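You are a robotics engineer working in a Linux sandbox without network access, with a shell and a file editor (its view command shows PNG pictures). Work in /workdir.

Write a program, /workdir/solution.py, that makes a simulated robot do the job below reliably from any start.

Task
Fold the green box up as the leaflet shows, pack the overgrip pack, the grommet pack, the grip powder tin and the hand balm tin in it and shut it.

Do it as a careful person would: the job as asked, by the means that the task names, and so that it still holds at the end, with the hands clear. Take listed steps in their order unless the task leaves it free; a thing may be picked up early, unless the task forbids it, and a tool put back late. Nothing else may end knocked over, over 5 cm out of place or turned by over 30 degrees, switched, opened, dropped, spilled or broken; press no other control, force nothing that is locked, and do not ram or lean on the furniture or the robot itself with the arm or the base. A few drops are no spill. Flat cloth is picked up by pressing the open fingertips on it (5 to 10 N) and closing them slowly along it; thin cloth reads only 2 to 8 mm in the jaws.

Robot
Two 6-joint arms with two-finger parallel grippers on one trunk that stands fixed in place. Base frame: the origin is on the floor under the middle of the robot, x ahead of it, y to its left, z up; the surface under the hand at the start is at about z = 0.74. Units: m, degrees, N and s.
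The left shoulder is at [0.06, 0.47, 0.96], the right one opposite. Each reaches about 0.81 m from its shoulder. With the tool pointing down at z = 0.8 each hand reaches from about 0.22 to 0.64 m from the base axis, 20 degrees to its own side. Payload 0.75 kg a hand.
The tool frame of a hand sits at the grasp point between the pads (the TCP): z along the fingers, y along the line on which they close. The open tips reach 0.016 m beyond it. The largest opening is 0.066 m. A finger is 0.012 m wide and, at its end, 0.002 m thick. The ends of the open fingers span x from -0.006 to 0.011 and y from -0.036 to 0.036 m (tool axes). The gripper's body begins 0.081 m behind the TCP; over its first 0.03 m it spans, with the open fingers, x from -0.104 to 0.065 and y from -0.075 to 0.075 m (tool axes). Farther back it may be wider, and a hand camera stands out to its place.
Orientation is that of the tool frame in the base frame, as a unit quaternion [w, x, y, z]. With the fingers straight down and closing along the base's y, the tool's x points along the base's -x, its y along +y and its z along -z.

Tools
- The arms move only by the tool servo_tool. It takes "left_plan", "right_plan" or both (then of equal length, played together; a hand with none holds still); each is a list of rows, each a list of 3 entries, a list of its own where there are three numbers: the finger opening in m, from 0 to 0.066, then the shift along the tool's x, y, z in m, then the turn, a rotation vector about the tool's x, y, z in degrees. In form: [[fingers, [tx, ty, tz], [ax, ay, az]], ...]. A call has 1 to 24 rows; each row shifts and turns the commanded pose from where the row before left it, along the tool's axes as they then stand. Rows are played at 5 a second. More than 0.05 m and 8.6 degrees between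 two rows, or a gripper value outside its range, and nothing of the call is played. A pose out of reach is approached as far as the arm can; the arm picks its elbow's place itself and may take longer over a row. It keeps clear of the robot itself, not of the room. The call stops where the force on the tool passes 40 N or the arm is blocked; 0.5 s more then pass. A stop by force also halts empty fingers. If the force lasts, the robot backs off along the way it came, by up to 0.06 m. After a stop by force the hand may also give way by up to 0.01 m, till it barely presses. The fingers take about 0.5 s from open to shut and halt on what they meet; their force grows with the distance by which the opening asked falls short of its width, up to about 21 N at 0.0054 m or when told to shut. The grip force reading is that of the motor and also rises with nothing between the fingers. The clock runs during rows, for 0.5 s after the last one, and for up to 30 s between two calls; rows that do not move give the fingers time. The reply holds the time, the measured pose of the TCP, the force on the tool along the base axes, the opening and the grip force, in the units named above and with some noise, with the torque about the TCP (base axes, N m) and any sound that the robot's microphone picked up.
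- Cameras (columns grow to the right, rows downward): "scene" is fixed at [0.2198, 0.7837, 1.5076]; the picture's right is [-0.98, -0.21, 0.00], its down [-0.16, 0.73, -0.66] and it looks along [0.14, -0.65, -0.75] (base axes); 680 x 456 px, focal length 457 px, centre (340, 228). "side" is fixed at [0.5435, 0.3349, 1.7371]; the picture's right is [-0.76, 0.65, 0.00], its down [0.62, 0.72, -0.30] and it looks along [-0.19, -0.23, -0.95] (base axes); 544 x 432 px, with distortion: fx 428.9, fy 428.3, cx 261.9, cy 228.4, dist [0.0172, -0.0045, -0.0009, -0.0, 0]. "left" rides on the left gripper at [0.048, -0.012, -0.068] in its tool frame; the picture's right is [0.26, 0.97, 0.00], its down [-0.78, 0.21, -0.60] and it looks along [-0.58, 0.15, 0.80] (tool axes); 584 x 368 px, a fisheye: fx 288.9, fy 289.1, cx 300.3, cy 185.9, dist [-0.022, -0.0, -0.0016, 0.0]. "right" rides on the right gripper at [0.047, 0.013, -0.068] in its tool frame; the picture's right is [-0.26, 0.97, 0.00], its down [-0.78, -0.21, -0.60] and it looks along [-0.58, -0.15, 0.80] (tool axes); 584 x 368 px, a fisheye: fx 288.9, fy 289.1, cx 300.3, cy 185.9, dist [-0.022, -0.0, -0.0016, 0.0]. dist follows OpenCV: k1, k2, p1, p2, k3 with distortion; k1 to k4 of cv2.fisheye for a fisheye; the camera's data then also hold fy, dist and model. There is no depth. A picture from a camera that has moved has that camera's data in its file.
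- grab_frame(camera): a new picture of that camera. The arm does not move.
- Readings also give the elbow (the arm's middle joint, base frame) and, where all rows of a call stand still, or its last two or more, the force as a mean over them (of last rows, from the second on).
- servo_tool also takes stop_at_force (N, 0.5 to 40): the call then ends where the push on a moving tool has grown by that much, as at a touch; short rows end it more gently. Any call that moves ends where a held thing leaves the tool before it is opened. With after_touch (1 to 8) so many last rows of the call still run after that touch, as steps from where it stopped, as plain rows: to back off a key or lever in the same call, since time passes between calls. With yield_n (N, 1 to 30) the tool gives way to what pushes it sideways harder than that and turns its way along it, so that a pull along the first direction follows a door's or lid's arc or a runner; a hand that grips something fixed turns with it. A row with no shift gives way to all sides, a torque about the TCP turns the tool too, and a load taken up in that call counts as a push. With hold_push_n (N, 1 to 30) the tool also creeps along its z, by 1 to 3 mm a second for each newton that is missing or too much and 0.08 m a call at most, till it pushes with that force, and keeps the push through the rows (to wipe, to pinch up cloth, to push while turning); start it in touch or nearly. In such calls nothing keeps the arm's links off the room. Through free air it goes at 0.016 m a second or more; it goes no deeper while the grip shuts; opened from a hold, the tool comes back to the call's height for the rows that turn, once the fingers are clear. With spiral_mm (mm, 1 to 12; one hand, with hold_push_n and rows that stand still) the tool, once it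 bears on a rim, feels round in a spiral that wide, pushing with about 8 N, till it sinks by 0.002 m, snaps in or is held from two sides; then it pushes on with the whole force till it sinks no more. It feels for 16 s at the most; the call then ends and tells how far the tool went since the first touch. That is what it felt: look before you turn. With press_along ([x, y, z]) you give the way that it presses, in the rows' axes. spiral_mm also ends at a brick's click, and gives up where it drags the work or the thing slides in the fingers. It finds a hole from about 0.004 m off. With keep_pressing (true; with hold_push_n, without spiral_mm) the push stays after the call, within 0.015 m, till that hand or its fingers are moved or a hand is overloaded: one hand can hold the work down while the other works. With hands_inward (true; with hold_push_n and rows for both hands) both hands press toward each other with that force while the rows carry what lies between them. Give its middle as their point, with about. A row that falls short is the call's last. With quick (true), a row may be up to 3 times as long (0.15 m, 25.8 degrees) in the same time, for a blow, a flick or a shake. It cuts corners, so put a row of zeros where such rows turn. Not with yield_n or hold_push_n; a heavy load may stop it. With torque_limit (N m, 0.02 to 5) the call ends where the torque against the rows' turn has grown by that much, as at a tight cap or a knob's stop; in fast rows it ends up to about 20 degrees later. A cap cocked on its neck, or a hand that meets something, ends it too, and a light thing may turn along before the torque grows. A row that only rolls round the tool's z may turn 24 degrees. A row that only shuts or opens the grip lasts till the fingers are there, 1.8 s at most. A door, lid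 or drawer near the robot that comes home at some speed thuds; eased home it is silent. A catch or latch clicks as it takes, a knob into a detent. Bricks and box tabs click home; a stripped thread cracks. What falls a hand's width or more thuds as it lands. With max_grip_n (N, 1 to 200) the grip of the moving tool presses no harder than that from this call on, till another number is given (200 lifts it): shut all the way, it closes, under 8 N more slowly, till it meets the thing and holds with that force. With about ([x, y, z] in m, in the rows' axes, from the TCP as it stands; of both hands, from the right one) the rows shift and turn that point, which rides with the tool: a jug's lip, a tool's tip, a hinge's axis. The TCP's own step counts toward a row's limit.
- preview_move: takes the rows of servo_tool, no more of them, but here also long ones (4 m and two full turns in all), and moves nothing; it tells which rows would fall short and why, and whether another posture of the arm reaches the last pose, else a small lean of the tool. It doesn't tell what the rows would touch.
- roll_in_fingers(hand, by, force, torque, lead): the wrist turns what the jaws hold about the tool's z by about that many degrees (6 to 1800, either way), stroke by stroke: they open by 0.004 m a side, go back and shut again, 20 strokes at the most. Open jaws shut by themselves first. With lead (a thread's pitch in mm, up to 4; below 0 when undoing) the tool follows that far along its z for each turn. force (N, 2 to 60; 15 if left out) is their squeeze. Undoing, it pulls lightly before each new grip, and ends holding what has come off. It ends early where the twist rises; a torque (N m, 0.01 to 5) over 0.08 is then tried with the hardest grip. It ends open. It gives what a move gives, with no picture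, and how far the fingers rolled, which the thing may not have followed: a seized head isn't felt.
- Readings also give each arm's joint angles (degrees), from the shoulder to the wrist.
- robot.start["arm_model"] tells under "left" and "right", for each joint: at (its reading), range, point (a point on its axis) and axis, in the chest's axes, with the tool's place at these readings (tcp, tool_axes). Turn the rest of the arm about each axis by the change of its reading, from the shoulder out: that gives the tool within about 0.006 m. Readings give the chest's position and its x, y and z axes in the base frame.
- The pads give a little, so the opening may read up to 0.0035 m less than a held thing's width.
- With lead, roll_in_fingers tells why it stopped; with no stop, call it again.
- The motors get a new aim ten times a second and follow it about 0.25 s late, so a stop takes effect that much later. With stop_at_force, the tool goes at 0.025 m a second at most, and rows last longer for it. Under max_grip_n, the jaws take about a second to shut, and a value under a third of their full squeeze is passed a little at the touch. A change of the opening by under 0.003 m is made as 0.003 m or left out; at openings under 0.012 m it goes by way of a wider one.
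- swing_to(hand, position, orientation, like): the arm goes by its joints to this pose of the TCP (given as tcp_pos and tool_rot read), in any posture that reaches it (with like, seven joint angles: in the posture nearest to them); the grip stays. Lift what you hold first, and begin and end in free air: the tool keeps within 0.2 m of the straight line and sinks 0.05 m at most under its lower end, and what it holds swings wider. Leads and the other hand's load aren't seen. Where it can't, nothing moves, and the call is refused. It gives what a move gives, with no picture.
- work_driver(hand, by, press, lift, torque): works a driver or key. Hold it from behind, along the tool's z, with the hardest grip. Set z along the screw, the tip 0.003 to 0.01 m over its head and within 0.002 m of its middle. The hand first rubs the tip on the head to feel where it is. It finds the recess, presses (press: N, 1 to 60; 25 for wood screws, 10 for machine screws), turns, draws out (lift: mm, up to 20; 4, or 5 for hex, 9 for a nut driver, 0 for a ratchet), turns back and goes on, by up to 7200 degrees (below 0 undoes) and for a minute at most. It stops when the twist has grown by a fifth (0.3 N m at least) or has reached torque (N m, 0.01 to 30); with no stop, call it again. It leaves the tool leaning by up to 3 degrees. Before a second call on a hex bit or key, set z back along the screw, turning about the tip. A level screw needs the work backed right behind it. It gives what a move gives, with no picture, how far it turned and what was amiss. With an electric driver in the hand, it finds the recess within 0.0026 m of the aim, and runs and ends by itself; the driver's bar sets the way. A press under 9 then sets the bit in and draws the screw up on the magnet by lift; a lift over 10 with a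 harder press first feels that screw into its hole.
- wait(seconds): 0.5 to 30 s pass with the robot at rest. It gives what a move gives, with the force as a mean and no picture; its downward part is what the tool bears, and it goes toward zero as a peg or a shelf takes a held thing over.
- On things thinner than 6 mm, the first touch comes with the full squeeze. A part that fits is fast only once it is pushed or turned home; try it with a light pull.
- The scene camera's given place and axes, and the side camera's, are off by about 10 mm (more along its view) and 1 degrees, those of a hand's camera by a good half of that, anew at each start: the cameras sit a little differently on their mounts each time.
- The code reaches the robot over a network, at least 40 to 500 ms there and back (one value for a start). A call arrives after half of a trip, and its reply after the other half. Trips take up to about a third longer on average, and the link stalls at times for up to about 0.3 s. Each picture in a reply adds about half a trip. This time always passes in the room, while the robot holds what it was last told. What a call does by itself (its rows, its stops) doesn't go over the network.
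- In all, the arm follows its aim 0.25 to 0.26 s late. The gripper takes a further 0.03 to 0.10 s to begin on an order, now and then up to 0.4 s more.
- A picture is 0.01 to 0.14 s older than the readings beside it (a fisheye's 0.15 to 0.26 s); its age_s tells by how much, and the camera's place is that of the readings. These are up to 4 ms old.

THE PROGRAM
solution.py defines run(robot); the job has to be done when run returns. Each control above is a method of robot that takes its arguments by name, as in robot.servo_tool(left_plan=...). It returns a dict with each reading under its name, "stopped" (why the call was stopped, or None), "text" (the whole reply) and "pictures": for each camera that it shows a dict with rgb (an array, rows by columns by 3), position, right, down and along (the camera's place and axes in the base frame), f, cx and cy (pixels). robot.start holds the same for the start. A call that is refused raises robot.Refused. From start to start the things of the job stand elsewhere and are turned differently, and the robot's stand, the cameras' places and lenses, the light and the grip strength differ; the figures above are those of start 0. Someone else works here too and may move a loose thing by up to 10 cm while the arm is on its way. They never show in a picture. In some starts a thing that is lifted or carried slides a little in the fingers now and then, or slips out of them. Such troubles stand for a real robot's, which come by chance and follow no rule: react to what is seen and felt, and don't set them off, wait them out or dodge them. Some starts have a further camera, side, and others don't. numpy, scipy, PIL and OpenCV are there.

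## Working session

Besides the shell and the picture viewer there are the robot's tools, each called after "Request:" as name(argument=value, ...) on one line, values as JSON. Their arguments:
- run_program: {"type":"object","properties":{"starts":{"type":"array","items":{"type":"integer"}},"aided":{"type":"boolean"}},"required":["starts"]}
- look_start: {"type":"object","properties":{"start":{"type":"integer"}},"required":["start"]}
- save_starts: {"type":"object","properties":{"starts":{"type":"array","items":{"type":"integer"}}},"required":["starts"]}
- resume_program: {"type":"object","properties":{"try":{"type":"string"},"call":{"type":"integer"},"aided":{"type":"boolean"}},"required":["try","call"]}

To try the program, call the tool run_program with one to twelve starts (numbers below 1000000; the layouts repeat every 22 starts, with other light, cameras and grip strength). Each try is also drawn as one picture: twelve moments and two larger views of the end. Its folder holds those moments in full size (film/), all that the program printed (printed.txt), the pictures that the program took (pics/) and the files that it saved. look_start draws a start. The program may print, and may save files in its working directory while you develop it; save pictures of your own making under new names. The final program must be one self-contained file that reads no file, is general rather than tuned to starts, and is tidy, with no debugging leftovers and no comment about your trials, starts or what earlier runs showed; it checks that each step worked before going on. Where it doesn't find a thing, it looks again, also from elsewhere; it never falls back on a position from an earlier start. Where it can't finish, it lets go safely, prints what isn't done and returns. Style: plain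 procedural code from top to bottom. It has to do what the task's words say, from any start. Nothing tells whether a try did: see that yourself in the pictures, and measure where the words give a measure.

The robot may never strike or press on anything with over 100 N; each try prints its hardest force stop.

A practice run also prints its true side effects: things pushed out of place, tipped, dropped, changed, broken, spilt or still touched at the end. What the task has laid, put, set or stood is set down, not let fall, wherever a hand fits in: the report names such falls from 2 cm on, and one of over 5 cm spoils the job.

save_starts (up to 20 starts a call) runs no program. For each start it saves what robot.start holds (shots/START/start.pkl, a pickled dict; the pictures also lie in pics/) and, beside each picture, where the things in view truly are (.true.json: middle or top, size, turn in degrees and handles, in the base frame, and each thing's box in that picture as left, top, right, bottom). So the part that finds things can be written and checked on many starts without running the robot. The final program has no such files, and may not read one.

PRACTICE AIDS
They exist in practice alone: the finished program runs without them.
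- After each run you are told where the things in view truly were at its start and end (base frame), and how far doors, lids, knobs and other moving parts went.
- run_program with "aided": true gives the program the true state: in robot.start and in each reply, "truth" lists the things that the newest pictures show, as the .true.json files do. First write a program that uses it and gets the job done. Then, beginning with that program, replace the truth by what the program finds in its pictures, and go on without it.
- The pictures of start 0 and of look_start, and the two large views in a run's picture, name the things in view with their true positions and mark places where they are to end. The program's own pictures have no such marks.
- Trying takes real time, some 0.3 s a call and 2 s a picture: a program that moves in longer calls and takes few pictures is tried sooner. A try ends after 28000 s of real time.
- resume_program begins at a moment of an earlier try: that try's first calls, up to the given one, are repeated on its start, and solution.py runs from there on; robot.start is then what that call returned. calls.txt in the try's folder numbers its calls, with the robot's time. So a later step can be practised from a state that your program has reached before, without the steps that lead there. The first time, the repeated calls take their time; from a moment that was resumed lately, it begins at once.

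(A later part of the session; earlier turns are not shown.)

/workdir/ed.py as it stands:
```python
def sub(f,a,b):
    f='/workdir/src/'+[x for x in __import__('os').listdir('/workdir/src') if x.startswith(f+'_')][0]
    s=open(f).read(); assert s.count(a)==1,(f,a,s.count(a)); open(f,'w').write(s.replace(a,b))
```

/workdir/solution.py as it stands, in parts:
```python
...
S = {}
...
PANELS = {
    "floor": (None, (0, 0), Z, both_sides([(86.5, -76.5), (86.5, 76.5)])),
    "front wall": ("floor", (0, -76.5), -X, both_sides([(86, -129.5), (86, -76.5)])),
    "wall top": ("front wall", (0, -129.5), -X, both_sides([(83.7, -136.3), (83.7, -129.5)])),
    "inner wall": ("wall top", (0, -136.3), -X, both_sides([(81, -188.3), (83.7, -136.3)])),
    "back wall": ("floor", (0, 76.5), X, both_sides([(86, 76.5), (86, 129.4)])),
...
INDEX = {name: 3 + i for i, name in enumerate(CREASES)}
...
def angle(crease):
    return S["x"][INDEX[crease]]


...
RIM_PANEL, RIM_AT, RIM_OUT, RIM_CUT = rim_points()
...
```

```bash
cd /workdir && python - <<'E'
from ed import sub
sub('d','''    """Set creases to the angles at which edges show best: for a single one, those cut round what it turns."""''',
'''    """Set creases to the angles at which the card's edges show best.

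    For a single crease, only the cut edges of its panel, and of flat panels on that, count.
    """''')
sub('d','''    panels = [name in creases or parent in creases and angle(name) < 5 for name, (parent, *_) in PANELS.items()]
    own = len(creases) > 1 or RIM_CUT & np.array(panels)[RIM_PANEL]
''','''    panels = [name in creases or parent in creases and angle(name) < 5 for name, (parent, *_) in PANELS.items()]
    counted = len(creases) > 1 or RIM_CUT & np.array(panels)[RIM_PANEL]
''')
sub('d','''dict(zip(creases, angles)), own) -''','''dict(zip(creases, angles)), counted) -''')
sub('g','''        S["x"][INDEX["front wall"]] = 50
''','''        S["x"][INDEX["front wall"]] = 50       # taken to stand half raised until it is seen
''')
E
./fin && cp solution.py bak/final_3.py && rm -rf bak/src_2200 && cp -r src bak/src_2200 && diff bak/final_2.py solution.py; python -m pyflakes solution.py 2>/dev/null | head
```

```text
1592 lines, longest 120
642c642,645
<     """Set creases to the angles at which the cut edges of their panels, and of flat ones on them, show best."""
---
>     """Set creases to the angles at which the card's edges show best.
> 
>     For a single crease, only the cut edges of its panel, and of flat panels on that, count.
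>     """
649c652
<         return support(pics, dict(zip(creases, angles)), own) - 0.03 * change
---
>         return support(pics, dict(zip(creases, angles)), counted) - 0.03 * change
652c655
<     own = RIM_CUT & np.array(panels)[RIM_PANEL]
---
>     counted = len(creases) > 1 or RIM_CUT & np.array(panels)[RIM_PANEL]
793a797,801
> def skyline():
>     """The height in mm that clears the front wall while it stands up unlocked."""
>     return 135 * (angle("front wall") > 20 and not locked("front wall"))
> 
> 
796c804
<     here = S[hand]["aim"]
---
>     here, height = S[hand]["aim"], max(height, skyline() * (hand == "left"))
868c876,877
<     for point, least in ((at(x, y, 110), 0.7), (at(x / 2, y / 2, 190), 0.66), (at(x / 2 - 60, y / 2, 250), 0.55)):
---
>     near = at(x, y, max(110, skyline()))
>     for point, least in ((near, 0.7), (at(x / 2, y / 2, 190), 0.66), (at(x / 2 - 60, y / 2, 250), 0.55)):
1148c1157
<     fold("right side", 76, 150)
---
>     fold("right side", 80, 150)
1150c1159
<     fold("left side", 76, 150, FOR_SIDES)
---
>     fold("left side", 80, 150, FOR_SIDES)
1306a1316
>         S["x"][INDEX["front wall"]] = 50       # taken to stand half raised until it is seen
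```

Request:
run_program(starts=[224,225,226,227,228,229,230,231,232,233,234,235], aided=false)

```text
start 224: the program ran to its end; ended at 1797 s after 815 calls; force stops 0; side effects: none; picture: runs/079_start224/film.png
truly, at the start (base frame, m): green box middle [0.35, 0.266, 0.741], turned 9.0 degrees; overgrip pack middle [0.391, -0.137, 0.758], turned -170.0 degrees; green box inside top [0.35, 0.268, 0.743], turned 9.0 degrees; grommet pack middle [0.312, -0.151, 0.758], turned -170.0 degrees; grip powder tin middle [0.375, -0.033, 0.758], turned -170.0 degrees; hand balm tin middle [0.297, -0.047, 0.758], turned -170.0 degrees; green box front wall middle [0.366, 0.164, 0.741], turned to -0.0 degrees (shut 90.0, open 0.0); green box right front ear middle [0.478, 0.183, 0.741], turned to -0.0 degrees (shut 90.0, open 0.0); green box right side middle [0.462, 0.284, 0.741], turned to -0.0 degrees (shut 90.0, open 0.0); green box wall top middle [0.371, 0.135, 0.741], turned to -0.0 degrees (shut 90.0, open 0.0); green box inner wall middle [0.376, 0.106, 0.741], turned to -0.0 degrees (shut 90.0, open 0.0); green box back wall middle [0.334, 0.368, 0.741], turned to -0.0 degrees (shut 90.0, open 0.0); green box right back ear middle [0.445, 0.385, 0.741], turned to 0.0 degrees (shut 90.0, open 0.0); green box left front ear middle [0.255, 0.147, 0.741], turned to -0.0 degrees (shut 90.0, open 0.0); green box left side middle [0.238, 0.248, 0.741], turned to -0.0 degrees (shut 90.0, open 0.0); goods board middle [0.344, -0.089, 0.746], turned -170.0 degrees
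truly, at the end (base frame, m): green box middle [0.376, 0.125, 0.741], turned -9.0 degrees; green box inside top [0.376, 0.126, 0.743], turned -9.0 degrees; goods board middle [0.344, -0.091, 0.746], turned -170.0 degrees; green box lid middle [0.377, 0.132, 0.791], turned to 94.8 degrees (shut 90.0, open 0.0); green box wall top middle [0.364, 0.052, 0.795], turned to 85.6 degrees (shut 90.0, open 0.0); green box left lid wing middle [0.297, 0.142, 0.771], turned to 94.5 degrees (shut 90.0, open 0.0); green box left side middle [0.291, 0.139, 0.768], turned to 90.6 degrees (shut 90.0, open 0.0); green box inner wall middle [0.365, 0.056, 0.769], turned to 93.6 degrees (shut 90.0, open 0.0); green box back wall middle [0.389, 0.201, 0.768], turned to 87.8 degrees (shut 90.0, open 0.0); green box front wall middle [0.363, 0.049, 0.768], turned to 89.5 degrees (shut 90.0, open 0.0); green box right side middle [0.461, 0.11, 0.768], turned to 89.7 degrees (shut 90.0, open 0.0); red t-shirt middle [0.667, -0.294, 0.772], its own corners (two of the hem, then the upper outer ends) [[0.746, -0.29, 0.741], [0.674, -0.298, 0.741], [0.618, -0.196, 0.741], [0.722, -0.371, 0.741]], the middle of its top edge [0.583, -0.272, 0.745], 21% lying open
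truly, parts that move: green box front wall turns from 90 (shut) to 0 (open) degrees: -0 at the start, -0.2 to 90.8 on the way, 89.5 at the end; green box right front ear turns from 90 (shut) to 0 (open) degrees: -0 at the start, -11.7 to 145.2 on the way, 89.6 at the end; green box right side turns from 90 (shut) to 0 (open) degrees: -0 at the start, -0 to 141.9 on the way, 89.7 at the end; green box wall top turns from 90 (shut) to 0 (open) degrees: -0 at the start, -0 to 97.4 on the way, 85.6 at the end; green box inner wall turns from 90 (shut) to 0 (open) degrees: -0 at the start, -1.2 to 106.5 on the way, 93.6 at the end; green box back wall turns from 90 (shut) to 0 (open) degrees: -0 at the start, -0.4 to 90.1 on the way, 87.8 at the end; green box right back ear turns from 90 (shut) to 0 (open) degrees: 0 at the start, -11.9 to 148.7 on the way, 89.6 at the end; green box left front ear turns from 90 (shut) to 0 (open) degrees: -0 at the start, -23.4 to 144.9 on the way, 89.6 at the end

start 225: the program ran to its end; ended at 1416 s after 675 calls; force stops 0; side effects: none; picture: runs/079_start225/film.png
truly, at the start (base frame, m): green box middle [0.482, 0.248, 0.741], turned 5.0 degrees; overgrip pack middle [0.579, -0.022, 0.758], turned -86.0 degrees; green box inside top [0.482, 0.249, 0.743], turned 5.0 degrees; grommet pack middle [0.584, -0.101, 0.758], turned -86.0 degrees; grip powder tin middle [0.474, -0.026, 0.758], turned -86.0 degrees; hand balm tin middle [0.479, -0.106, 0.758], turned -86.0 degrees; green box left front ear middle [0.379, 0.135, 0.741], turned to -0.0 degrees (shut 90.0, open 0.0); green box left side middle [0.369, 0.237, 0.741], turned to -0.0 degrees (shut 90.0, open 0.0); green box front wall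 middle [0.491, 0.145, 0.741], turned to -0.0 degrees (shut 90.0, open 0.0); green box wall top middle [0.494, 0.115, 0.741], turned to -0.0 degrees (shut 90.0, open 0.0); green box inner wall middle [0.497, 0.086, 0.741], turned to -0.0 degrees (shut 90.0, open 0.0); green box left back ear middle [0.36, 0.339, 0.741], turned to 0.0 degrees (shut 90.0, open 0.0); green box back wall middle [0.472, 0.35, 0.741], turned to -0.0 degrees (shut 90.0, open 0.0); goods board middle [0.527, -0.063, 0.746], turned -86.0 degrees; green box right front ear middle [0.604, 0.156, 0.741], turned to -0.0 degrees (shut 90.0, open 0.0); green box right side middle [0.594, 0.258, 0.741], turned to -0.0 degrees (shut 90.0, open 0.0)
truly, at the end (base frame, m): green box middle [0.362, 0.106, 0.742], turned -9.0 degrees; overgrip pack middle [0.579, -0.022, 0.758], turned -86.0 degrees; green box inside top [0.362, 0.108, 0.743], turned -9.0 degrees; grommet pack middle [0.585, -0.102, 0.758], turned -86.0 degrees; grip powder tin middle [0.474, -0.027, 0.758], turned -86.0 degrees; hand balm tin middle [0.48, -0.107, 0.758], turned -86.0 degrees; green box lid flap middle [0.405, 0.386, 0.761], turned to 59.6 degrees (shut 90.0, open 0.0); green box left lid wing middle [0.314, 0.32, 0.762], turned to 95.2 degrees (shut 90.0, open 0.0); green box lid middle [0.393, 0.305, 0.741], turned to 0.0 degrees (shut 90.0, open 0.0); green box right lid wing middle [0.473, 0.296, 0.762], turned to 93.1 degrees (shut 90.0, open 0.0); green box left back ear middle [0.317, 0.189, 0.768], turned to 86.5 degrees (shut 90.0, open 0.0); green box back wall middle [0.378, 0.208, 0.742], turned to -0.0 degrees (shut 90.0, open 0.0); green box right back ear middle [0.431, 0.172, 0.769], turned to 85.1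 degrees (shut 90.0, open 0.0); green box left side middle [0.276, 0.119, 0.768], turned to 89.1 degrees (shut 90.0, open 0.0); green box right side middle [0.448, 0.093, 0.768], turned to 89.0 degrees (shut 90.0, open 0.0); box leaflet middle [0.719, 0.316, 0.873], turned -83.0 degrees
truly, parts that move: green box left front ear turns from 90 (shut) to 0 (open) degrees: -0 at the start, -21.7 to 146.3 on the way, 89.6 at the end; green box left side turns from 90 (shut) to 0 (open) degrees: -0 at the start, -0 to 145.9 on the way, 89.1 at the end; green box front wall turns from 90 (shut) to 0 (open) degrees: -0 at the start, -2.4 to 90.9 on the way, 89.5 at the end; green box wall top turns from 90 (shut) to 0 (open) degrees: -0 at the start, -0 to 96.5 on the way, 85.5 at the end; green box inner wall turns from 90 (shut) to 0 (open) degrees: -0 at the start, -1.2 to 105.9 on the way, 93.7 at the end; green box left back ear turns from 90 (shut) to 0 (open) degrees: 0 at the start, -22 to 149.8 on the way, 86.5 at the end; green box back wall turns from 90 (shut) to 0 (open) degrees: -0 at the start, -0.3 to 0.2 on the way, -0 at the end; green box right front ear turns from 90 (shut) to 0 (open) degrees: -0 at the start, -18.2 to 145.8 on the way, 89.6 at the end
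Stopped: the overgrip pack is not to be found. Not done: packing the goods, shutting the lid.

start 226: the program ran to its end; ended at 1707 s after 855 calls; force stops 0; side effects: none; picture: runs/079_start226/film.png
truly, at the start (base frame, m): green box middle [0.374, 0.199, 0.741], turned 10.0 degrees; overgrip pack middle [0.413, -0.219, 0.758], turned 180.0 degrees; green box inside top [0.374, 0.201, 0.743], turned 10.0 degrees; grommet pack middle [0.333, -0.219, 0.758], turned 180.0 degrees; grip powder tin middle [0.415, -0.114, 0.758], turned 180.0 degrees; hand balm tin middle [0.335, -0.114, 0.758], turned 180.0 degrees; green box front wall middle [0.391, 0.098, 0.741], turned to -0.0 degrees (shut 90.0, open 0.0); green box left front ear middle [0.28, 0.079, 0.741], turned to -0.0 degrees (shut 90.0, open 0.0); goods board middle [0.375, -0.164, 0.746], turned 180.0 degrees; green box wall top middle [0.396, 0.068, 0.741], turned to -0.0 degrees (shut 90.0, open 0.0); green box inner wall middle [0.401, 0.039, 0.741], turned to -0.0 degrees (shut 90.0, open 0.0); green box left side middle [0.263, 0.181, 0.741], turned to -0.0 degrees (shut 90.0, open 0.0); green box right front ear middle [0.503, 0.117, 0.741], turned to -0.0 degrees (shut 90.0, open 0.0); green box right side middle [0.486, 0.218, 0.741], turned to -0.0 degrees (shut 90.0, open 0.0); green box back wall middle [0.357, 0.301, 0.741], turned to -0.0 degrees (shut 90.0, open 0.0); green box left back ear middle [0.246, 0.282, 0.741], turned to 0.0 degrees (shut 90.0, open 0.0)
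truly, at the end (base frame, m): green box middle [0.357, 0.104, 0.741], turned -9.0 degrees; green box inside top [0.358, 0.106, 0.743], turned -9.0 degrees; goods board middle [0.375, -0.164, 0.746], turned 180.0 degrees; green box lid middle [0.358, 0.109, 0.791], turned to 93.0 degrees (shut 90.0, open 0.0); green box wall top middle [0.346, 0.031, 0.795], turned to 81.1 degrees (shut 90.0, open 0.0); green box left lid wing middle [0.279, 0.12, 0.771], turned to 94.7 degrees (shut 90.0, open 0.0); green box front wall middle [0.345, 0.028, 0.768], turned to 89.5 degrees (shut 90.0, open 0.0); green box left side middle [0.273, 0.118, 0.768], turned to 91.4 degrees (shut 90.0, open 0.0); green box inner wall middle [0.346, 0.035, 0.769], turned to 98.1 degrees (shut 90.0, open 0.0); green box back wall middle [0.37, 0.18, 0.768], turned to 89.7 degrees (shut 90.0, open 0.0); green box right side middle [0.443, 0.09, 0.768], turned to 89.5 degrees (shut 90.0, open 0.0); red t-shirt middle [0.717, -0.344, 0.772], its own corners (two of the hem, then the upper outer ends) [[0.796, -0.339, 0.741], [0.724, -0.348, 0.741], [0.668, -0.246, 0.741], [0.772, -0.421, 0.741]], the middle of its top edge [0.633, -0.322, 0.745], 21% lying open
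truly, parts that move: green box front wall turns from 90 (shut) to 0 (open) degrees: -0 at the start, -0.1 to 90.7 on the way, 89.5 at the end; green box left front ear turns from 90 (shut) to 0 (open) degrees: -0 at the start, -25.7 to 147.6 on the way, 89.6 at the end; green box wall top turns from 90 (shut) to 0 (open) degrees: -0 at the start, -0 to 87.1 on the way, 81.1 at the end; green box inner wall turns from 90 (shut) to 0 (open) degrees: -0 at the start, -1.3 to 108.7 on the way, 98.1 at the end; green box left side turns from 90 (shut) to 0 (open) degrees: -0 at the start, -0 to 147.3 on the way, 91.4 at the end; green box right front ear turns from 90 (shut) to 0 (open) degrees: -0 at the start, -17.1 to 144.4 on the way, 89.6 at the end; green box right side turns from 90 (shut) to 0 (open) degrees: -0 at the start, -0 to 144.1 on the way, 89.5 at the end; green box back wall turns from 90 (shut) to 0 (open) degrees: -0 at the start, -0.5 to 90.4 on the way, 89.7 at the end

start 227: the program ran to its end; ended at 1895 s after 895 calls; force stops 0; side effects: none; picture: runs/079_start227/film.png
truly, at the start (base frame, m): green box middle [0.358, 0.238, 0.741], turned -7.0 degrees; overgrip pack middle [0.419, -0.044, 0.758], turned -65.0 degrees; green box inside top [0.358, 0.24, 0.743], turned -7.0 degrees; grommet pack middle [0.454, -0.116, 0.758], turned -65.0 degrees; grip powder tin middle [0.324, -0.087, 0.758], turned -65.0 degrees; hand balm tin middle [0.358, -0.159, 0.758], turned -65.0 degrees; goods board middle [0.386, -0.102, 0.746], turned -65.0 degrees; green box front wall middle [0.345, 0.136, 0.741], turned to -0.0 degrees (shut 90.0, open 0.0); green box wall top middle [0.341, 0.106, 0.741], turned to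 -0.0 degrees (shut 90.0, open 0.0); green box inner wall middle [0.337, 0.077, 0.741], turned to -0.0 degrees (shut 90.0, open 0.0); green box left front ear middle [0.233, 0.151, 0.741], turned to -0.0 degrees (shut 90.0, open 0.0); green box left side middle [0.246, 0.253, 0.741], turned to -0.0 degrees (shut 90.0, open 0.0); green box right front ear middle [0.457, 0.122, 0.741], turned to -0.0 degrees (shut 90.0, open 0.0); green box right side middle [0.47, 0.224, 0.741], turned to -0.0 degrees (shut 90.0, open 0.0); green box back wall middle [0.371, 0.341, 0.741], turned to -0.0 degrees (shut 90.0, open 0.0); red t-shirt middle [0.667, -0.294, 0.772], its own corners (two of the hem, then the upper outer ends) [[0.746, -0.29, 0.741], [0.674, -0.298, 0.741], [0.618, -0.196, 0.741], [0.722, -0.371, 0.741]], the middle of its top edge [0.583, -0.272, 0.745], 21% lying open
truly, at the end (base frame, m): green box inside top [0.353, 0.116, 0.743], turned -7.0 degrees; goods board middle [0.386, -0.102, 0.746], turned -65.0 degrees; green box lid middle [0.354, 0.121, 0.791], turned to 94.7 degrees (shut 90.0, open 0.0); green box wall top middle [0.344, 0.041, 0.795], turned to 77.7 degrees (shut 90.0, open 0.0); green box left lid wing middle [0.273, 0.129, 0.771], turned to 91.4 degrees (shut 90.0, open 0.0); green box left side middle [0.268, 0.125, 0.768], turned to 91.4 degrees (shut 90.0, open 0.0); green box front wall middle [0.343, 0.038, 0.768], turned to 89.6 degrees (shut 90.0, open 0.0); green box inner wall middle [0.344, 0.045, 0.77], turned to 101.4 degrees (shut 90.0, open 0.0); green box back wall middle [0.363, 0.191, 0.768], turned to 88.0 degrees (shut 90.0, open 0.0); green box lid flap middle [0.345, 0.05, 0.766], turned to 85.2 degrees (shut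 90.0, open 0.0); green box right side middle [0.439, 0.104, 0.768], turned to 89.7 degrees (shut 90.0, open 0.0); red t-shirt middle [0.667, -0.294, 0.772], its own corners (two of the hem, then the upper outer ends) [[0.746, -0.29, 0.741], [0.674, -0.298, 0.741], [0.618, -0.196, 0.741], [0.722, -0.371, 0.741]], the middle of its top edge [0.583, -0.272, 0.745], 21% lying open; box leaflet middle [0.702, 0.151, 0.873], turned -95.0 degrees
truly, parts that move: green box front wall turns from 90 (shut) to 0 (open) degrees: -0 at the start, -0.1 to 90.5 on the way, 89.6 at the end; green box wall top turns from 90 (shut) to 0 (open) degrees: -0 at the start, -0 to 79.8 on the way, 77.7 at the end; green box inner wall turns from 90 (shut) to 0 (open) degrees: -0 at the start, -0 to 123.3 on the way, 101.4 at the end; green box left front ear turns from 90 (shut) to 0 (open) degrees: -0 at the start, -22.9 to 146.1 on the way, 89.6 at the end; green box left side turns from 90 (shut) to 0 (open) degrees: -0 at the start, -0 to 146.3 on the way, 91.4 at the end; green box right front ear turns from 90 (shut) to 0 (open) degrees: -0 at the start, -18.9 to 145.6 on the way, 89.6 at the end; green box right side turns from 90 (shut) to 0 (open) degrees: -0 at the start, -0 to 144.8 on the way, 89.7 at the end; green box back wall turns from 90 (shut) to 0 (open) degrees: -0 at the start, -1 to 90.4 on the way, 88 at the end

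start 228: the program ran to its end; ended at 1550 s after 815 calls; force stops 1, the hardest at 40 N; side effects: none; picture: runs/079_start228/film.png
truly, at the start (base frame, m): green box middle [0.438, 0.248, 0.741], turned -18.0 degrees; overgrip pack middle [0.357, -0.071, 0.758], turned -25.0 degrees; green box inside top [0.439, 0.249, 0.743], turned -18.0 degrees; grommet pack middle [0.43, -0.104, 0.758], turned -25.0 degrees; grip powder tin middle [0.311, -0.165, 0.758], turned -25.0 degrees; hand balm tin middle [0.384, -0.199, 0.758], turned -25.0 degrees; goods board middle [0.369, -0.137, 0.746], turned -25.0 degrees; green box left front ear middle [0.299, 0.184, 0.741], turned to -0.0 degrees (shut 90.0, open 0.0); green box left side middle [0.33, 0.282, 0.741], turned to -0.0 degrees (shut 90.0, open 0.0); green box front wall middle [0.407, 0.149, 0.741], turned to -0.0 degrees (shut 90.0, open 0.0); green box wall top middle [0.398, 0.121, 0.741], turned to -0.0 degrees (shut 90.0, open 0.0); green box inner wall middle [0.389, 0.093, 0.741], turned to 0.0 degrees (shut 90.0, open 0.0); green box left back ear middle [0.361, 0.38, 0.741], turned to 0.0 degrees (shut 90.0, open 0.0); green box back wall middle [0.469, 0.346, 0.741], turned to -0.0 degrees (shut 90.0, open 0.0); green box right front ear middle [0.515, 0.116, 0.741], turned to -0.0 degrees (shut 90.0, open 0.0); green box right side middle [0.546, 0.213, 0.741], turned to -0.0 degrees (shut 90.0, open 0.0)
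truly, at the end (base frame, m): green box inside top [0.358, 0.103, 0.743], turned -5.0 degrees; goods board middle [0.369, -0.137, 0.746], turned -25.0 degrees; green box lid middle [0.358, 0.108, 0.791], turned to 94.8 degrees (shut 90.0, open 0.0); green box wall top middle [0.351, 0.028, 0.795], turned to 80.8 degrees (shut 90.0, open 0.0); green box front wall middle [0.351, 0.025, 0.768], turned to 89.5 degrees (shut 90.0, open 0.0); green box left lid wing middle [0.278, 0.113, 0.771], turned to 93.2 degrees (shut 90.0, open 0.0); green box left side middle [0.272, 0.109, 0.768], turned to 91.4 degrees (shut 90.0, open 0.0); green box inner wall middle [0.351, 0.032, 0.769], turned to 98.3 degrees (shut 90.0, open 0.0); green box lid flap middle [0.352, 0.036, 0.766], turned to 84.9 degrees (shut 90.0, open 0.0); green box back wall middle [0.365, 0.179, 0.768], turned to 87.8 degrees (shut 90.0, open 0.0); green box right side middle [0.444, 0.093, 0.768], turned to 89.7 degrees (shut 90.0, open 0.0); red t-shirt middle [0.667, -0.294, 0.772], its own corners (two of the hem, then the upper outer ends) [[0.746, -0.289, 0.741], [0.674, -0.298, 0.741], [0.618, -0.196, 0.741], [0.722, -0.371, 0.741]], the middle of its top edge [0.583, -0.272, 0.745], 21% lying open
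truly, parts that move: green box left front ear turns from 90 (shut) to 0 (open) degrees: -0 at the start, -23.4 to 145.6 on the way, 89.6 at the end; green box left side turns from 90 (shut) to 0 (open) degrees: -0 at the start, -0 to 146.5 on the way, 91.4 at the end; green box front wall turns from 90 (shut) to 0 (open) degrees: -0 at the start, -0.1 to 90.9 on the way, 89.5 at the end; green box wall top turns from 90 (shut) to 0 (open) degrees: -0 at the start, -0 to 97.6 on the way, 80.8 at the end; green box inner wall turns from 90 (shut) to 0 (open) degrees: 0 at the start, -1.3 to 99.7 on the way, 98.3 at the end; green box left back ear turns from 90 (shut) to 0 (open) degrees: 0 at the start, -23.7 to 148.8 on the way, 89.5 at the end; green box back wall turns from 90 (shut) to 0 (open) degrees: -0 at the start, -0.1 to 90.2 on the way, 87.8 at the end; green box right front ear turns from 90 (shut) to 0 (open) degrees: -0 at the start, -20.9 to 145.4 on the way, 89.6 at the end

start 229: the program ran to its end; ended at 1537 s after 769 calls; force stops 0; side effects: none; picture: runs/079_start229/film.png
truly, at the start (base frame, m): green box middle [0.366, 0.074, 0.741], turned 22.0 degrees; overgrip pack middle [0.386, -0.213, 0.758], turned -83.0 degrees; green box inside top [0.366, 0.075, 0.743], turned 22.0 degrees; grommet pack middle [0.396, -0.292, 0.758], turned -83.0 degrees; grip powder tin middle [0.282, -0.224, 0.758], turned -83.0 degrees; hand balm tin middle [0.291, -0.303, 0.758], turned -83.0 degrees; goods board middle [0.336, -0.257, 0.746], turned -83.0 degrees; green box left side middle [0.261, 0.031, 0.741], turned to -0.0 degrees (shut 90.0, open 0.0); green box left front ear middle [0.3, -0.064, 0.741], turned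 to -0.0 degrees (shut 90.0, open 0.0); green box front wall middle [0.405, -0.022, 0.741], turned to -0.0 degrees (shut 90.0, open 0.0); green box left back ear middle [0.223, 0.126, 0.741], turned to 0.0 degrees (shut 90.0, open 0.0); green box wall top middle [0.417, -0.05, 0.741], turned to -0.0 degrees (shut 90.0, open 0.0); green box inner wall middle [0.428, -0.077, 0.741], turned to -0.0 degrees (shut 90.0, open 0.0); green box back wall middle [0.327, 0.169, 0.741], turned to -0.0 degrees (shut 90.0, open 0.0); green box right side middle [0.471, 0.116, 0.741], turned to -0.0 degrees (shut 90.0, open 0.0); green box right front ear middle [0.51, 0.021, 0.741], turned to -0.0 degrees (shut 90.0, open 0.0)
truly, at the end (base frame, m): green box middle [0.369, 0.096, 0.741], turned -9.0 degrees; green box inside top [0.369, 0.097, 0.743], turned -9.0 degrees; goods board middle [0.336, -0.257, 0.746], turned -83.0 degrees; green box wall top middle [0.357, 0.023, 0.795], turned to 78.2 degrees (shut 90.0, open 0.0); green box lid middle [0.37, 0.103, 0.791], turned to 94.8 degrees (shut 90.0, open 0.0); green box front wall middle [0.357, 0.02, 0.768], turned to 89.6 degrees (shut 90.0, open 0.0); green box inner wall middle [0.358, 0.027, 0.77], turned to 100.9 degrees (shut 90.0, open 0.0); green box left lid wing middle [0.29, 0.113, 0.771], turned to 95.3 degrees (shut 90.0, open 0.0); green box left side middle [0.284, 0.109, 0.768], turned to 91.4 degrees (shut 90.0, open 0.0); green box lid flap middle [0.359, 0.031, 0.766], turned to 85.0 degrees (shut 90.0, open 0.0); green box back wall middle [0.38, 0.173, 0.768], turned to 87.8 degrees (shut 90.0, open 0.0); green box right lid wing middle [0.449, 0.088, 0.771], turned to 94.4 degrees (shut 90.0,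 open 0.0); green box right side middle [0.454, 0.083, 0.768], turned to 89.7 degrees (shut 90.0, open 0.0); box leaflet middle [0.674, 0.042, 0.873], turned -94.0 degrees
truly, parts that move: green box left side turns from 90 (shut) to 0 (open) degrees: -0 at the start, -0 to 146.2 on the way, 91.4 at the end; green box left front ear turns from 90 (shut) to 0 (open) degrees: -0 at the start, -22.5 to 145.9 on the way, 89.6 at the end; green box front wall turns from 90 (shut) to 0 (open) degrees: -0 at the start, -2.4 to 91.7 on the way, 89.6 at the end; green box left back ear turns from 90 (shut) to 0 (open) degrees: 0 at the start, -22.7 to 150.3 on the way, 89.5 at the end; green box wall top turns from 90 (shut) to 0 (open) degrees: -0 at the start, -0.1 to 80.3 on the way, 78.2 at the end; green box inner wall turns from 90 (shut) to 0 (open) degrees: -0 at the start, -0.1 to 121.9 on the way, 100.9 at the end; green box back wall turns from 90 (shut) to 0 (open) degrees: -0 at the start, -1.2 to 89.3 on the way, 87.8 at the end; green box right side turns from 90 (shut) to 0 (open) degrees: -0 at the start, -0 to 143.5 on the way, 89.7 at the end

start 230: the program ran to its end; ended at 1554 s after 764 calls; force stops 1, the hardest at 42 N; side effects: none; picture: runs/079_start230/film.png
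truly, at the start (base frame, m): green box middle [0.402, 0.231, 0.741], turned 23.0 degrees; overgrip pack middle [0.436, -0.191, 0.758], turned 94.0 degrees; green box inside top [0.402, 0.233, 0.743], turned 23.0 degrees; grommet pack middle [0.43, -0.111, 0.758], turned 94.0 degrees; grip powder tin middle [0.541, -0.185, 0.758], turned 94.0 degrees; hand balm tin middle [0.535, -0.105, 0.758], turned 94.0 degrees; green box left side middle [0.298, 0.187, 0.741], turned to -0.0 degrees (shut 90.0, open 0.0); green box front wall middle [0.443, 0.136, 0.741], turned to -0.0 degrees (shut 90.0, open 0.0); green box left front ear middle [0.339, 0.092, 0.741], turned to -0.0 degrees (shut 90.0, open 0.0); green box wall top middle [0.455, 0.109, 0.741], turned to -0.0 degrees (shut 90.0, open 0.0); green box back wall middle [0.362, 0.326, 0.741], turned to -0.0 degrees (shut 90.0, open 0.0); green box left back ear middle [0.258, 0.281, 0.741], turned to 0.0 degrees (shut 90.0, open 0.0); green box inner wall middle [0.466, 0.082, 0.741], turned to -0.0 degrees (shut 90.0, open 0.0); green box right side middle [0.506, 0.276, 0.741], turned to -0.0 degrees (shut 90.0, open 0.0); goods board middle [0.488, -0.149, 0.746], turned 94.0 degrees; green box right front ear middle [0.546, 0.181, 0.741], turned to -0.0 degrees (shut 90.0, open 0.0)
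truly, at the end (base frame, m): green box middle [0.351, 0.1, 0.741], turned -4.0 degrees; green box inside top [0.351, 0.102, 0.743], turned -4.0 degrees; goods board middle [0.489, -0.15, 0.746], turned 94.0 degrees; green box wall top middle [0.346, 0.027, 0.795], turned to 79.4 degrees (shut 90.0, open 0.0); green box lid middle [0.352, 0.108, 0.792], turned to 94.5 degrees (shut 90.0, open 0.0); green box front wall middle [0.346, 0.024, 0.768], turned to 89.6 degrees (shut 90.0, open 0.0); green box inner wall middle [0.346, 0.031, 0.77], turned to 99.7 degrees (shut 90.0, open 0.0); green box lid flap middle [0.346, 0.036, 0.767], turned to 85.3 degrees (shut 90.0, open 0.0); green box left lid wing middle [0.272, 0.111, 0.771], turned to 95.9 degrees (shut 90.0, open 0.0); green box left side middle [0.266, 0.107, 0.768], turned to 91.4 degrees (shut 90.0, open 0.0); green box back wall middle [0.357, 0.178, 0.768], turned to 87.8 degrees (shut 90.0, open 0.0); green box right side middle [0.438, 0.094, 0.768], turned to 89.7 degrees (shut 90.0, open 0.0); red t-shirt middle [0.717, -0.344, 0.772], its own corners (two of the hem, then the upper outer ends) [[0.796, -0.34, 0.741], [0.724, -0.348, 0.741], [0.668, -0.246, 0.741], [0.772, -0.421, 0.741]], the middle of its top edge [0.633, -0.322, 0.745], 21% lying open
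truly, parts that move: green box left side turns from 90 (shut) to 0 (open) degrees: -0 at the start, -0 to 147.5 on the way, 91.4 at the end; green box front wall turns from 90 (shut) to 0 (open) degrees: -0 at the start, -0.1 to 91.4 on the way, 89.6 at the end; green box left front ear turns from 90 (shut) to 0 (open) degrees: -0 at the start, -26.3 to 145.7 on the way, 89.6 at the end; green box wall top turns from 90 (shut) to 0 (open) degrees: -0 at the start, -0 to 81.8 on the way, 79.4 at the end; green box back wall turns from 90 (shut) to 0 (open) degrees: -0 at the start, -0.6 to 90.4 on the way, 87.8 at the end; green box left back ear turns from 90 (shut) to 0 (open) degrees: 0 at the start, -26.6 to 149.2 on the way, 89.5 at the end; green box inner wall turns from 90 (shut) to 0 (open) degrees: -0 at the start, -0.1 to 124.4 on the way, 99.7 at the end; green box right side turns from 90 (shut) to 0 (open) degrees: -0 at the start, -0 to 147.6 on the way, 89.7 at the end

start 231: the program ran to its end; ended at 1617 s after 862 calls; force stops 3, the hardest at 45 N; side effects: none; picture: runs/079_start231/film.png
truly, at the start (base frame, m): green box middle [0.373, 0.183, 0.741], turned 0.0 degrees; overgrip pack middle [0.4, -0.089, 0.758], turned 4.0 degrees; green box inside top [0.373, 0.185, 0.743], turned 0.0 degrees; grommet pack middle [0.48, -0.083, 0.758], turned 4.0 degrees; grip powder tin middle [0.406, -0.194, 0.758], turned 4.0 degrees; hand balm tin middle [0.486, -0.188, 0.758], turned 4.0 degrees; goods board middle [0.442, -0.141, 0.746], turned 4.0 degrees; green box front wall middle [0.373, 0.08, 0.741], turned to -0.0 degrees (shut 90.0, open 0.0); green box left side middle [0.26, 0.183, 0.741], turned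 to -0.0 degrees (shut 90.0, open 0.0); green box left front ear middle [0.26, 0.081, 0.741], turned to -0.0 degrees (shut 90.0, open 0.0); green box wall top middle [0.373, 0.05, 0.741], turned to -0.0 degrees (shut 90.0, open 0.0); green box inner wall middle [0.373, 0.02, 0.741], turned to -0.0 degrees (shut 90.0, open 0.0); green box back wall middle [0.373, 0.286, 0.741], turned to -0.0 degrees (shut 90.0, open 0.0); green box left back ear middle [0.26, 0.286, 0.741], turned to 0.0 degrees (shut 90.0, open 0.0); green box right side middle [0.486, 0.183, 0.741], turned to -0.0 degrees (shut 90.0, open 0.0); green box right front ear middle [0.486, 0.08, 0.741], turned to -0.0 degrees (shut 90.0, open 0.0)
truly, at the end (base frame, m): green box middle [0.372, 0.09, 0.741], turned -9.0 degrees; green box inside top [0.372, 0.092, 0.743], turned -9.0 degrees; goods board middle [0.442, -0.141, 0.746], turned 4.0 degrees; green box wall top middle [0.36, 0.018, 0.795], turned to 77.9 degrees (shut 90.0, open 0.0); green box lid middle [0.373, 0.097, 0.791], turned to 94.8 degrees (shut 90.0, open 0.0); green box front wall middle [0.36, 0.015, 0.768], turned to 89.6 degrees (shut 90.0, open 0.0); green box inner wall middle [0.361, 0.022, 0.77], turned to 101.2 degrees (shut 90.0, open 0.0); green box lid flap middle [0.362, 0.026, 0.766], turned to 85.0 degrees (shut 90.0, open 0.0); green box left lid wing middle [0.293, 0.108, 0.771], turned to 95.1 degrees (shut 90.0, open 0.0); green box left side middle [0.287, 0.104, 0.768], turned to 91.4 degrees (shut 90.0, open 0.0); green box back wall middle [0.384, 0.167, 0.768], turned to 87.8 degrees (shut 90.0, open 0.0); green box right lid wing middle [0.452, 0.083, 0.771], turned to 95.2 degrees (shut 90.0, open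 0.0); green box right side middle [0.457, 0.077, 0.768], turned to 89.7 degrees (shut 90.0, open 0.0); red t-shirt middle [0.667, -0.344, 0.772], its own corners (two of the hem, then the upper outer ends) [[0.746, -0.34, 0.741], [0.674, -0.348, 0.741], [0.618, -0.246, 0.741], [0.722, -0.421, 0.741]], the middle of its top edge [0.583, -0.322, 0.745], 21% lying open
truly, parts that move: green box front wall turns from 90 (shut) to 0 (open) degrees: -0 at the start, -1.2 to 90.7 on the way, 89.6 at the end; green box left side turns from 90 (shut) to 0 (open) degrees: -0 at the start, -0 to 145.9 on the way, 91.4 at the end; green box left front ear turns from 90 (shut) to 0 (open) degrees: -0 at the start, -21.6 to 145.8 on the way, 89.6 at the end; green box wall top turns from 90 (shut) to 0 (open) degrees: -0 at the start, -0 to 80.2 on the way, 77.9 at the end; green box inner wall turns from 90 (shut) to 0 (open) degrees: -0 at the start, -0 to 120 on the way, 101.2 at the end; green box back wall turns from 90 (shut) to 0 (open) degrees: -0 at the start, -0.9 to 90.4 on the way, 87.8 at the end; green box left back ear turns from 90 (shut) to 0 (open) degrees: 0 at the start, -21.8 to 148.7 on the way, 89.5 at the end; green box right side turns from 90 (shut) to 0 (open) degrees: -0 at the start, -0 to 144.6 on the way, 89.7 at the end

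start 232: the program ran to its end; ended at 1663 s after 847 calls; force stops 0; side effects: none; picture: runs/079_start232/film.png
truly, at the start (base frame, m): green box middle [0.463, 0.154, 0.741], turned 16.0 degrees; overgrip pack middle [0.544, -0.099, 0.758], turned -82.0 degrees; green box inside top [0.462, 0.156, 0.743], turned 16.0 degrees; grommet pack middle [0.555, -0.178, 0.758], turned -82.0 degrees; grip powder tin middle [0.44, -0.111, 0.758], turned -82.0 degrees; hand balm tin middle [0.451, -0.191, 0.758], turned -82.0 degrees; goods board middle [0.495, -0.144, 0.746], turned -82.0 degrees; green box left front ear middle [0.381, 0.025, 0.741], turned to -0.0 degrees (shut 90.0, open 0.0); green box left side middle [0.354, 0.124, 0.741], turned to -0.0 degrees (shut 90.0, open 0.0); green box left back ear middle [0.326, 0.223, 0.741], turned to 0.0 degrees (shut 90.0, open 0.0); green box inner wall middle [0.506, -0.002, 0.741], turned to 0.0 degrees (shut 90.0, open 0.0); green box wall top middle [0.498, 0.026, 0.741], turned to -0.0 degrees (shut 90.0, open 0.0); green box front wall middle [0.49, 0.055, 0.741], turned to -0.0 degrees (shut 90.0, open 0.0); green box left lid wing middle [0.31, 0.324, 0.741], turned to 0.0 degrees (shut 90.0, open 0.0); green box back wall middle [0.435, 0.254, 0.741], turned to -0.0 degrees (shut 90.0, open 0.0); green box lid middle [0.409, 0.348, 0.741], turned to 0.0 degrees (shut 90.0, open 0.0)
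truly, at the end (base frame, m): green box middle [0.358, 0.107, 0.741], turned -6.0 degrees; green box inside top [0.358, 0.109, 0.743], turned -6.0 degrees; green box lid middle [0.358, 0.114, 0.791], turned to 94.8 degrees (shut 90.0, open 0.0); goods board middle [0.495, -0.144, 0.746], turned -82.0 degrees; green box wall top middle [0.349, 0.034, 0.795], turned to 78.6 degrees (shut 90.0, open 0.0); green box front wall middle [0.349, 0.031, 0.768], turned to 89.6 degrees (shut 90.0, open 0.0); green box left lid wing middle [0.278, 0.12, 0.771], turned to 93.9 degrees (shut 90.0, open 0.0); green box inner wall middle [0.35, 0.038, 0.77], turned to 100.4 degrees (shut 90.0, open 0.0); green box left side middle [0.272, 0.116, 0.768], turned to 91.4 degrees (shut 90.0, open 0.0); green box lid flap middle [0.35, 0.042, 0.766], turned to 85.0 degrees (shut 90.0, open 0.0); green box back wall middle [0.366, 0.184, 0.768], turned to 87.8 degrees (shut 90.0, open 0.0); green box right side middle [0.444, 0.097, 0.768], turned to 89.7 degrees (shut 90.0, open 0.0)
truly, parts that move: green box left front ear turns from 90 (shut) to 0 (open) degrees: -0 at the start, -20.4 to 145.4 on the way, 89.6 at the end; green box left side turns from 90 (shut) to 0 (open) degrees: -0 at the start, -0 to 145.4 on the way, 91.4 at the end; green box left back ear turns from 90 (shut) to 0 (open) degrees: 0 at the start, -20.6 to 149.1 on the way, 89.5 at the end; green box inner wall turns from 90 (shut) to 0 (open) degrees: 0 at the start, 0 to 122 on the way, 100.4 at the end; green box wall top turns from 90 (shut) to 0 (open) degrees: -0 at the start, -0 to 80.8 on the way, 78.6 at the end; green box front wall turns from 90 (shut) to 0 (open) degrees: -0 at the start, -0.1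 to 91.8 on the way, 89.6 at the end; green box left lid wing turns from 90 (shut) to 0 (open) degrees: 0 at the start, 0 to 160.6 on the way, 93.9 at the end; green box back wall turns from 90 (shut) to 0 (open) degrees: -0 at the start, -0.9 to 90.5 on the way, 87.8 at the end

start 233: the program ran to its end; ended at 1738 s after 848 calls; force stops 0; side effects: none; picture: runs/079_start233/film.png
truly, at the start (base frame, m): green box middle [0.311, 0.163, 0.741], turned 20.0 degrees; overgrip pack middle [0.397, -0.21, 0.758], turned -159.0 degrees; green box inside top [0.31, 0.165, 0.743], turned 20.0 degrees; grommet pack middle [0.323, -0.238, 0.758], turned -159.0 degrees; grip powder tin middle [0.362, -0.111, 0.758], turned -159.0 degrees; hand balm tin middle [0.287, -0.14, 0.758], turned -159.0 degrees; green box right side middle [0.417, 0.202, 0.741], turned to -0.0 degrees (shut 90.0, open 0.0); green box right front ear middle [0.452, 0.105, 0.741], turned to -0.0 degrees (shut 90.0, open 0.0); green box front wall middle [0.346, 0.066, 0.741], turned to -0.0 degrees (shut 90.0, open 0.0); green box wall top middle [0.356, 0.038, 0.741], turned to -0.0 degrees (shut 90.0, open 0.0); green box inner wall middle [0.366, 0.01, 0.741], turned to -0.0 degrees (shut 90.0, open 0.0); green box right back ear middle [0.382, 0.298, 0.741], turned to 0.0 degrees (shut 90.0, open 0.0); green box back wall middle [0.276, 0.26, 0.741], turned to -0.0 degrees (shut 90.0, open 0.0); box leaflet middle [0.648, 0.199, 0.873], turned -89.0 degrees; green box left side middle [0.204, 0.125, 0.741], turned to -0.0 degrees (shut 90.0, open 0.0); green box left front ear middle [0.239, 0.029, 0.741], turned to -0.0 degrees (shut 90.0, open 0.0)
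truly, at the end (base frame, m): green box middle [0.363, 0.103, 0.741], turned -5.0 degrees; green box inside top [0.363, 0.105, 0.743], turned -5.0 degrees; goods board middle [0.342, -0.172, 0.746], turned -159.0 degrees; green box lid middle [0.364, 0.11, 0.791], turned to 94.7 degrees (shut 90.0, open 0.0); green box wall top middle [0.356, 0.03, 0.795], turned to 81.1 degrees (shut 90.0, open 0.0); green box front wall middle [0.356, 0.027, 0.768], turned to 89.5 degrees (shut 90.0, open 0.0); green box left lid wing middle [0.284, 0.115, 0.771], turned to 95.5 degrees (shut 90.0, open 0.0); green box inner wall middle [0.357, 0.034, 0.769], turned to 98.0 degrees (shut 90.0, open 0.0); green box left side middle [0.277, 0.111, 0.768], turned to 90.6 degrees (shut 90.0, open 0.0); green box back wall middle [0.37, 0.18, 0.768], turned to 87.9 degrees (shut 90.0, open 0.0); green box right side middle [0.449, 0.095, 0.768], turned to 89.7 degrees (shut 90.0, open 0.0); red t-shirt middle [0.617, -0.344, 0.772], its own corners (two of the hem, then the upper outer ends) [[0.696, -0.34, 0.741], [0.624, -0.348, 0.741], [0.568, -0.246, 0.741], [0.672, -0.421, 0.741]], the middle of its top edge [0.533, -0.322, 0.745], 21% lying open; box leaflet middle [0.649, 0.199, 0.873], turned -89.0 degrees
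truly, parts that move: green box right side turns from 90 (shut) to 0 (open) degrees: -0 at the start, -0 to 145.6 on the way, 89.7 at the end; green box right front ear turns from 90 (shut) to 0 (open) degrees: -0 at the start, -20.9 to 147.3 on the way, 89.6 at the end; green box front wall turns from 90 (shut) to 0 (open) degrees: -0 at the start, -0.6 to 90.7 on the way, 89.5 at the end; green box wall top turns from 90 (shut) to 0 (open) degrees: -0 at the start, -0.1 to 82.9 on the way, 81.1 at the end; green box inner wall turns from 90 (shut) to 0 (open) degrees: -0 at the start, -0 to 124.4 on the way, 98 at the end; green box right back ear turns from 90 (shut) to 0 (open) degrees: 0 at the start, -21.1 to 146.8 on the way, 89.5 at the end; green box back wall turns from 90 (shut) to 0 (open) degrees: -0 at the start, -0.9 to 90.4 on the way, 87.9 at the end; green box left side turns from 90 (shut) to 0 (open) degrees: -0 at the start, -0 to 146.7 on the way, 90.6 at the end

start 234: the program ran to its end; ended at 1879 s after 830 calls; force stops 0; side effects: none; picture: runs/079_start234/film.png
truly, at the start (base frame, m): green box middle [0.373, 0.14, 0.741], turned 31.0 degrees; overgrip pack middle [0.417, -0.149, 0.758], turned -76.0 degrees; green box inside top [0.372, 0.141, 0.743], turned 31.0 degrees; grommet pack middle [0.436, -0.227, 0.758], turned -76.0 degrees; grip powder tin middle [0.315, -0.172, 0.758], turned -76.0 degrees; hand balm tin middle [0.334, -0.25, 0.758], turned -76.0 degrees; goods board middle [0.373, -0.199, 0.746], turned -76.0 degrees; green box left side middle [0.276, 0.081, 0.741], turned to -0.0 degrees (shut 90.0, open 0.0); green box left front ear middle [0.33, -0.007, 0.741], turned to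 -0.0 degrees (shut 90.0, open 0.0); green box front wall middle [0.426, 0.051, 0.741], turned to -0.0 degrees (shut 90.0, open 0.0); green box left back ear middle [0.223, 0.168, 0.741], turned to 0.0 degrees (shut 90.0, open 0.0); green box back wall middle [0.319, 0.228, 0.741], turned to -0.0 degrees (shut 90.0, open 0.0); green box wall top middle [0.442, 0.026, 0.741], turned to -0.0 degrees (shut 90.0, open 0.0); green box inner wall middle [0.457, 0.001, 0.741], turned to 0.0 degrees (shut 90.0, open 0.0); green box right side middle [0.469, 0.199, 0.741], turned to -0.0 degrees (shut 90.0, open 0.0); green box right front ear middle [0.522, 0.111, 0.741], turned to -0.0 degrees (shut 90.0, open 0.0)
truly, at the end (base frame, m): green box middle [0.358, 0.106, 0.741], turned -5.0 degrees; green box inside top [0.358, 0.107, 0.743], turned -5.0 degrees; goods board middle [0.373, -0.199, 0.746], turned -76.0 degrees; green box lid middle [0.358, 0.113, 0.791], turned to 94.8 degrees (shut 90.0, open 0.0); green box wall top middle [0.351, 0.032, 0.795], turned to 83.6 degrees (shut 90.0, open 0.0); green box front wall middle [0.351, 0.029, 0.768], turned to 89.5 degrees (shut 90.0, open 0.0); green box left lid wing middle [0.278, 0.117, 0.771], turned to 95.8 degrees (shut 90.0, open 0.0); green box inner wall middle [0.352, 0.036, 0.769], turned to 95.6 degrees (shut 90.0, open 0.0); green box left side middle [0.272, 0.113, 0.768], turned to 91.4 degrees (shut 90.0, open 0.0); green box lid flap middle [0.352, 0.041, 0.766], turned to 84.9 degrees (shut 90.0, open 0.0); green box back wall middle [0.364, 0.183, 0.768], turned to 87.8 degrees (shut 90.0, open 0.0); green box right side middle [0.444, 0.098, 0.768], turned to 89.7 degrees (shut 90.0, open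 0.0); red t-shirt middle [0.617, -0.344, 0.772], its own corners (two of the hem, then the upper outer ends) [[0.696, -0.34, 0.741], [0.624, -0.348, 0.741], [0.568, -0.246, 0.741], [0.672, -0.421, 0.741]], the middle of its top edge [0.533, -0.322, 0.745], 21% lying open; box leaflet middle [0.687, 0.151, 0.873], turned -97.0 degrees
truly, parts that move: green box left side turns from 90 (shut) to 0 (open) degrees: -0 at the start, -0 to 146.5 on the way, 91.4 at the end; green box left front ear turns from 90 (shut) to 0 (open) degrees: -0 at the start, -23.5 to 146.2 on the way, 89.6 at the end; green box front wall turns from 90 (shut) to 0 (open) degrees: -0 at the start, -0.1 to 90.7 on the way, 89.5 at the end; green box left back ear turns from 90 (shut) to 0 (open) degrees: 0 at the start, -23.8 to 147.6 on the way, 89.5 at the end; green box back wall turns from 90 (shut) to 0 (open) degrees: -0 at the start, -0.3 to 90.4 on the way, 87.8 at the end; green box wall top turns from 90 (shut) to 0 (open) degrees: -0 at the start, -0 to 98 on the way, 83.6 at the end; green box inner wall turns from 90 (shut) to 0 (open) degrees: 0 at the start, -1.3 to 109.3 on the way, 95.6 at the end; green box right side turns from 90 (shut) to 0 (open) degrees: -0 at the start, -0 to 144.7 on the way, 89.7 at the end

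start 235: the program ran to its end; ended at 1714 s after 821 calls; force stops 0; side effects: none; picture: runs/079_start235/film.png
truly, at the start (base frame, m): green box middle [0.402, 0.158, 0.741], turned 29.0 degrees; overgrip pack middle [0.31, -0.195, 0.758], turned 95.0 degrees; green box inside top [0.401, 0.16, 0.743], turned 29.0 degrees; grommet pack middle [0.303, -0.115, 0.758], turned 95.0 degrees; grip powder tin middle [0.415, -0.187, 0.758], turned 95.0 degrees; hand balm tin middle [0.408, -0.107, 0.758], turned 95.0 degrees; green box left side middle [0.303, 0.103, 0.741], turned to -0.0 degrees (shut 90.0, open 0.0); green box left front ear middle [0.353, 0.014, 0.741], turned to -0.0 degrees (shut 90.0, open 0.0); green box left back ear middle [0.253, 0.193, 0.741], turned to 0.0 degrees (shut 90.0, open 0.0); green box front wall middle [0.452, 0.068, 0.741], turned to -0.0 degrees (shut 90.0, open 0.0); green box back wall middle [0.351, 0.248, 0.741], turned to -0.0 degrees (shut 90.0, open 0.0); green box wall top middle [0.467, 0.042, 0.741], turned to -0.0 degrees (shut 90.0, open 0.0); green box inner wall middle [0.481, 0.016, 0.741], turned to -0.0 degrees (shut 90.0, open 0.0); green box right side middle [0.501, 0.213, 0.741], turned to -0.0 degrees (shut 90.0, open 0.0); goods board middle [0.362, -0.152, 0.746], turned 95.0 degrees; green box left lid wing middle [0.213, 0.287, 0.741], turned to 0.0 degrees (shut 90.0, open 0.0)
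truly, at the end (base frame, m): green box middle [0.363, 0.101, 0.741], turned -7.0 degrees; green box inside top [0.363, 0.103, 0.743], turned -7.0 degrees; goods board middle [0.362, -0.152, 0.746], turned 95.0 degrees; green box lid middle [0.364, 0.107, 0.791], turned to 93.4 degrees (shut 90.0, open 0.0); green box wall top middle [0.354, 0.028, 0.795], turned to 83.4 degrees (shut 90.0, open 0.0); green box front wall middle [0.353, 0.025, 0.768], turned to 89.5 degrees (shut 90.0, open 0.0); green box left lid wing middle [0.284, 0.114, 0.771], turned to 95.2 degrees (shut 90.0, open 0.0); green box inner wall middle [0.354, 0.032, 0.769], turned to 95.8 degrees (shut 90.0, open 0.0); green box left side middle [0.278, 0.112, 0.768], turned to 91.4 degrees (shut 90.0, open 0.0); green box lid flap middle [0.355, 0.036, 0.766], turned to 86.6 degrees (shut 90.0, open 0.0); green box back wall middle [0.373, 0.177, 0.768], turned to 89.2 degrees (shut 90.0, open 0.0); green box right side middle [0.449, 0.09, 0.768], turned to 89.6 degrees (shut 90.0, open 0.0); red t-shirt middle [0.617, -0.344, 0.772], its own corners (two of the hem, then the upper outer ends) [[0.696, -0.339, 0.741], [0.624, -0.348, 0.741], [0.568, -0.246, 0.741], [0.672, -0.421, 0.741]], the middle of its top edge [0.533, -0.322, 0.745], 21% lying open; box leaflet middle [0.692, 0.178, 0.873], turned -78.0 degrees
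truly, parts that move: green box left side turns from 90 (shut) to 0 (open) degrees: -0 at the start, -0 to 148.5 on the way, 91.4 at the end; green box left front ear turns from 90 (shut) to 0 (open) degrees: -0 at the start, -27.9 to 147 on the way, 89.6 at the end; green box left back ear turns from 90 (shut) to 0 (open) degrees: 0 at the start, -28.2 to 149.4 on the way, 89.6 at the end; green box front wall turns from 90 (shut) to 0 (open) degrees: -0 at the start, -0.1 to 90.6 on the way, 89.5 at the end; green box back wall turns from 90 (shut) to 0 (open) degrees: -0 at the start, -0.2 to 90.4 on the way, 89.2 at the end; green box wall top turns from 90 (shut) to 0 (open) degrees: -0 at the start, -0 to 97.4 on the way, 83.4 at the end; green box inner wall turns from 90 (shut) to 0 (open) degrees: -0 at the start, -1.2 to 109 on the way, 95.8 at the end; green box right side turns from 90 (shut) to 0 (open) degrees: -0 at the start, -0 to 143.9 on the way, 89.6 at the end
```

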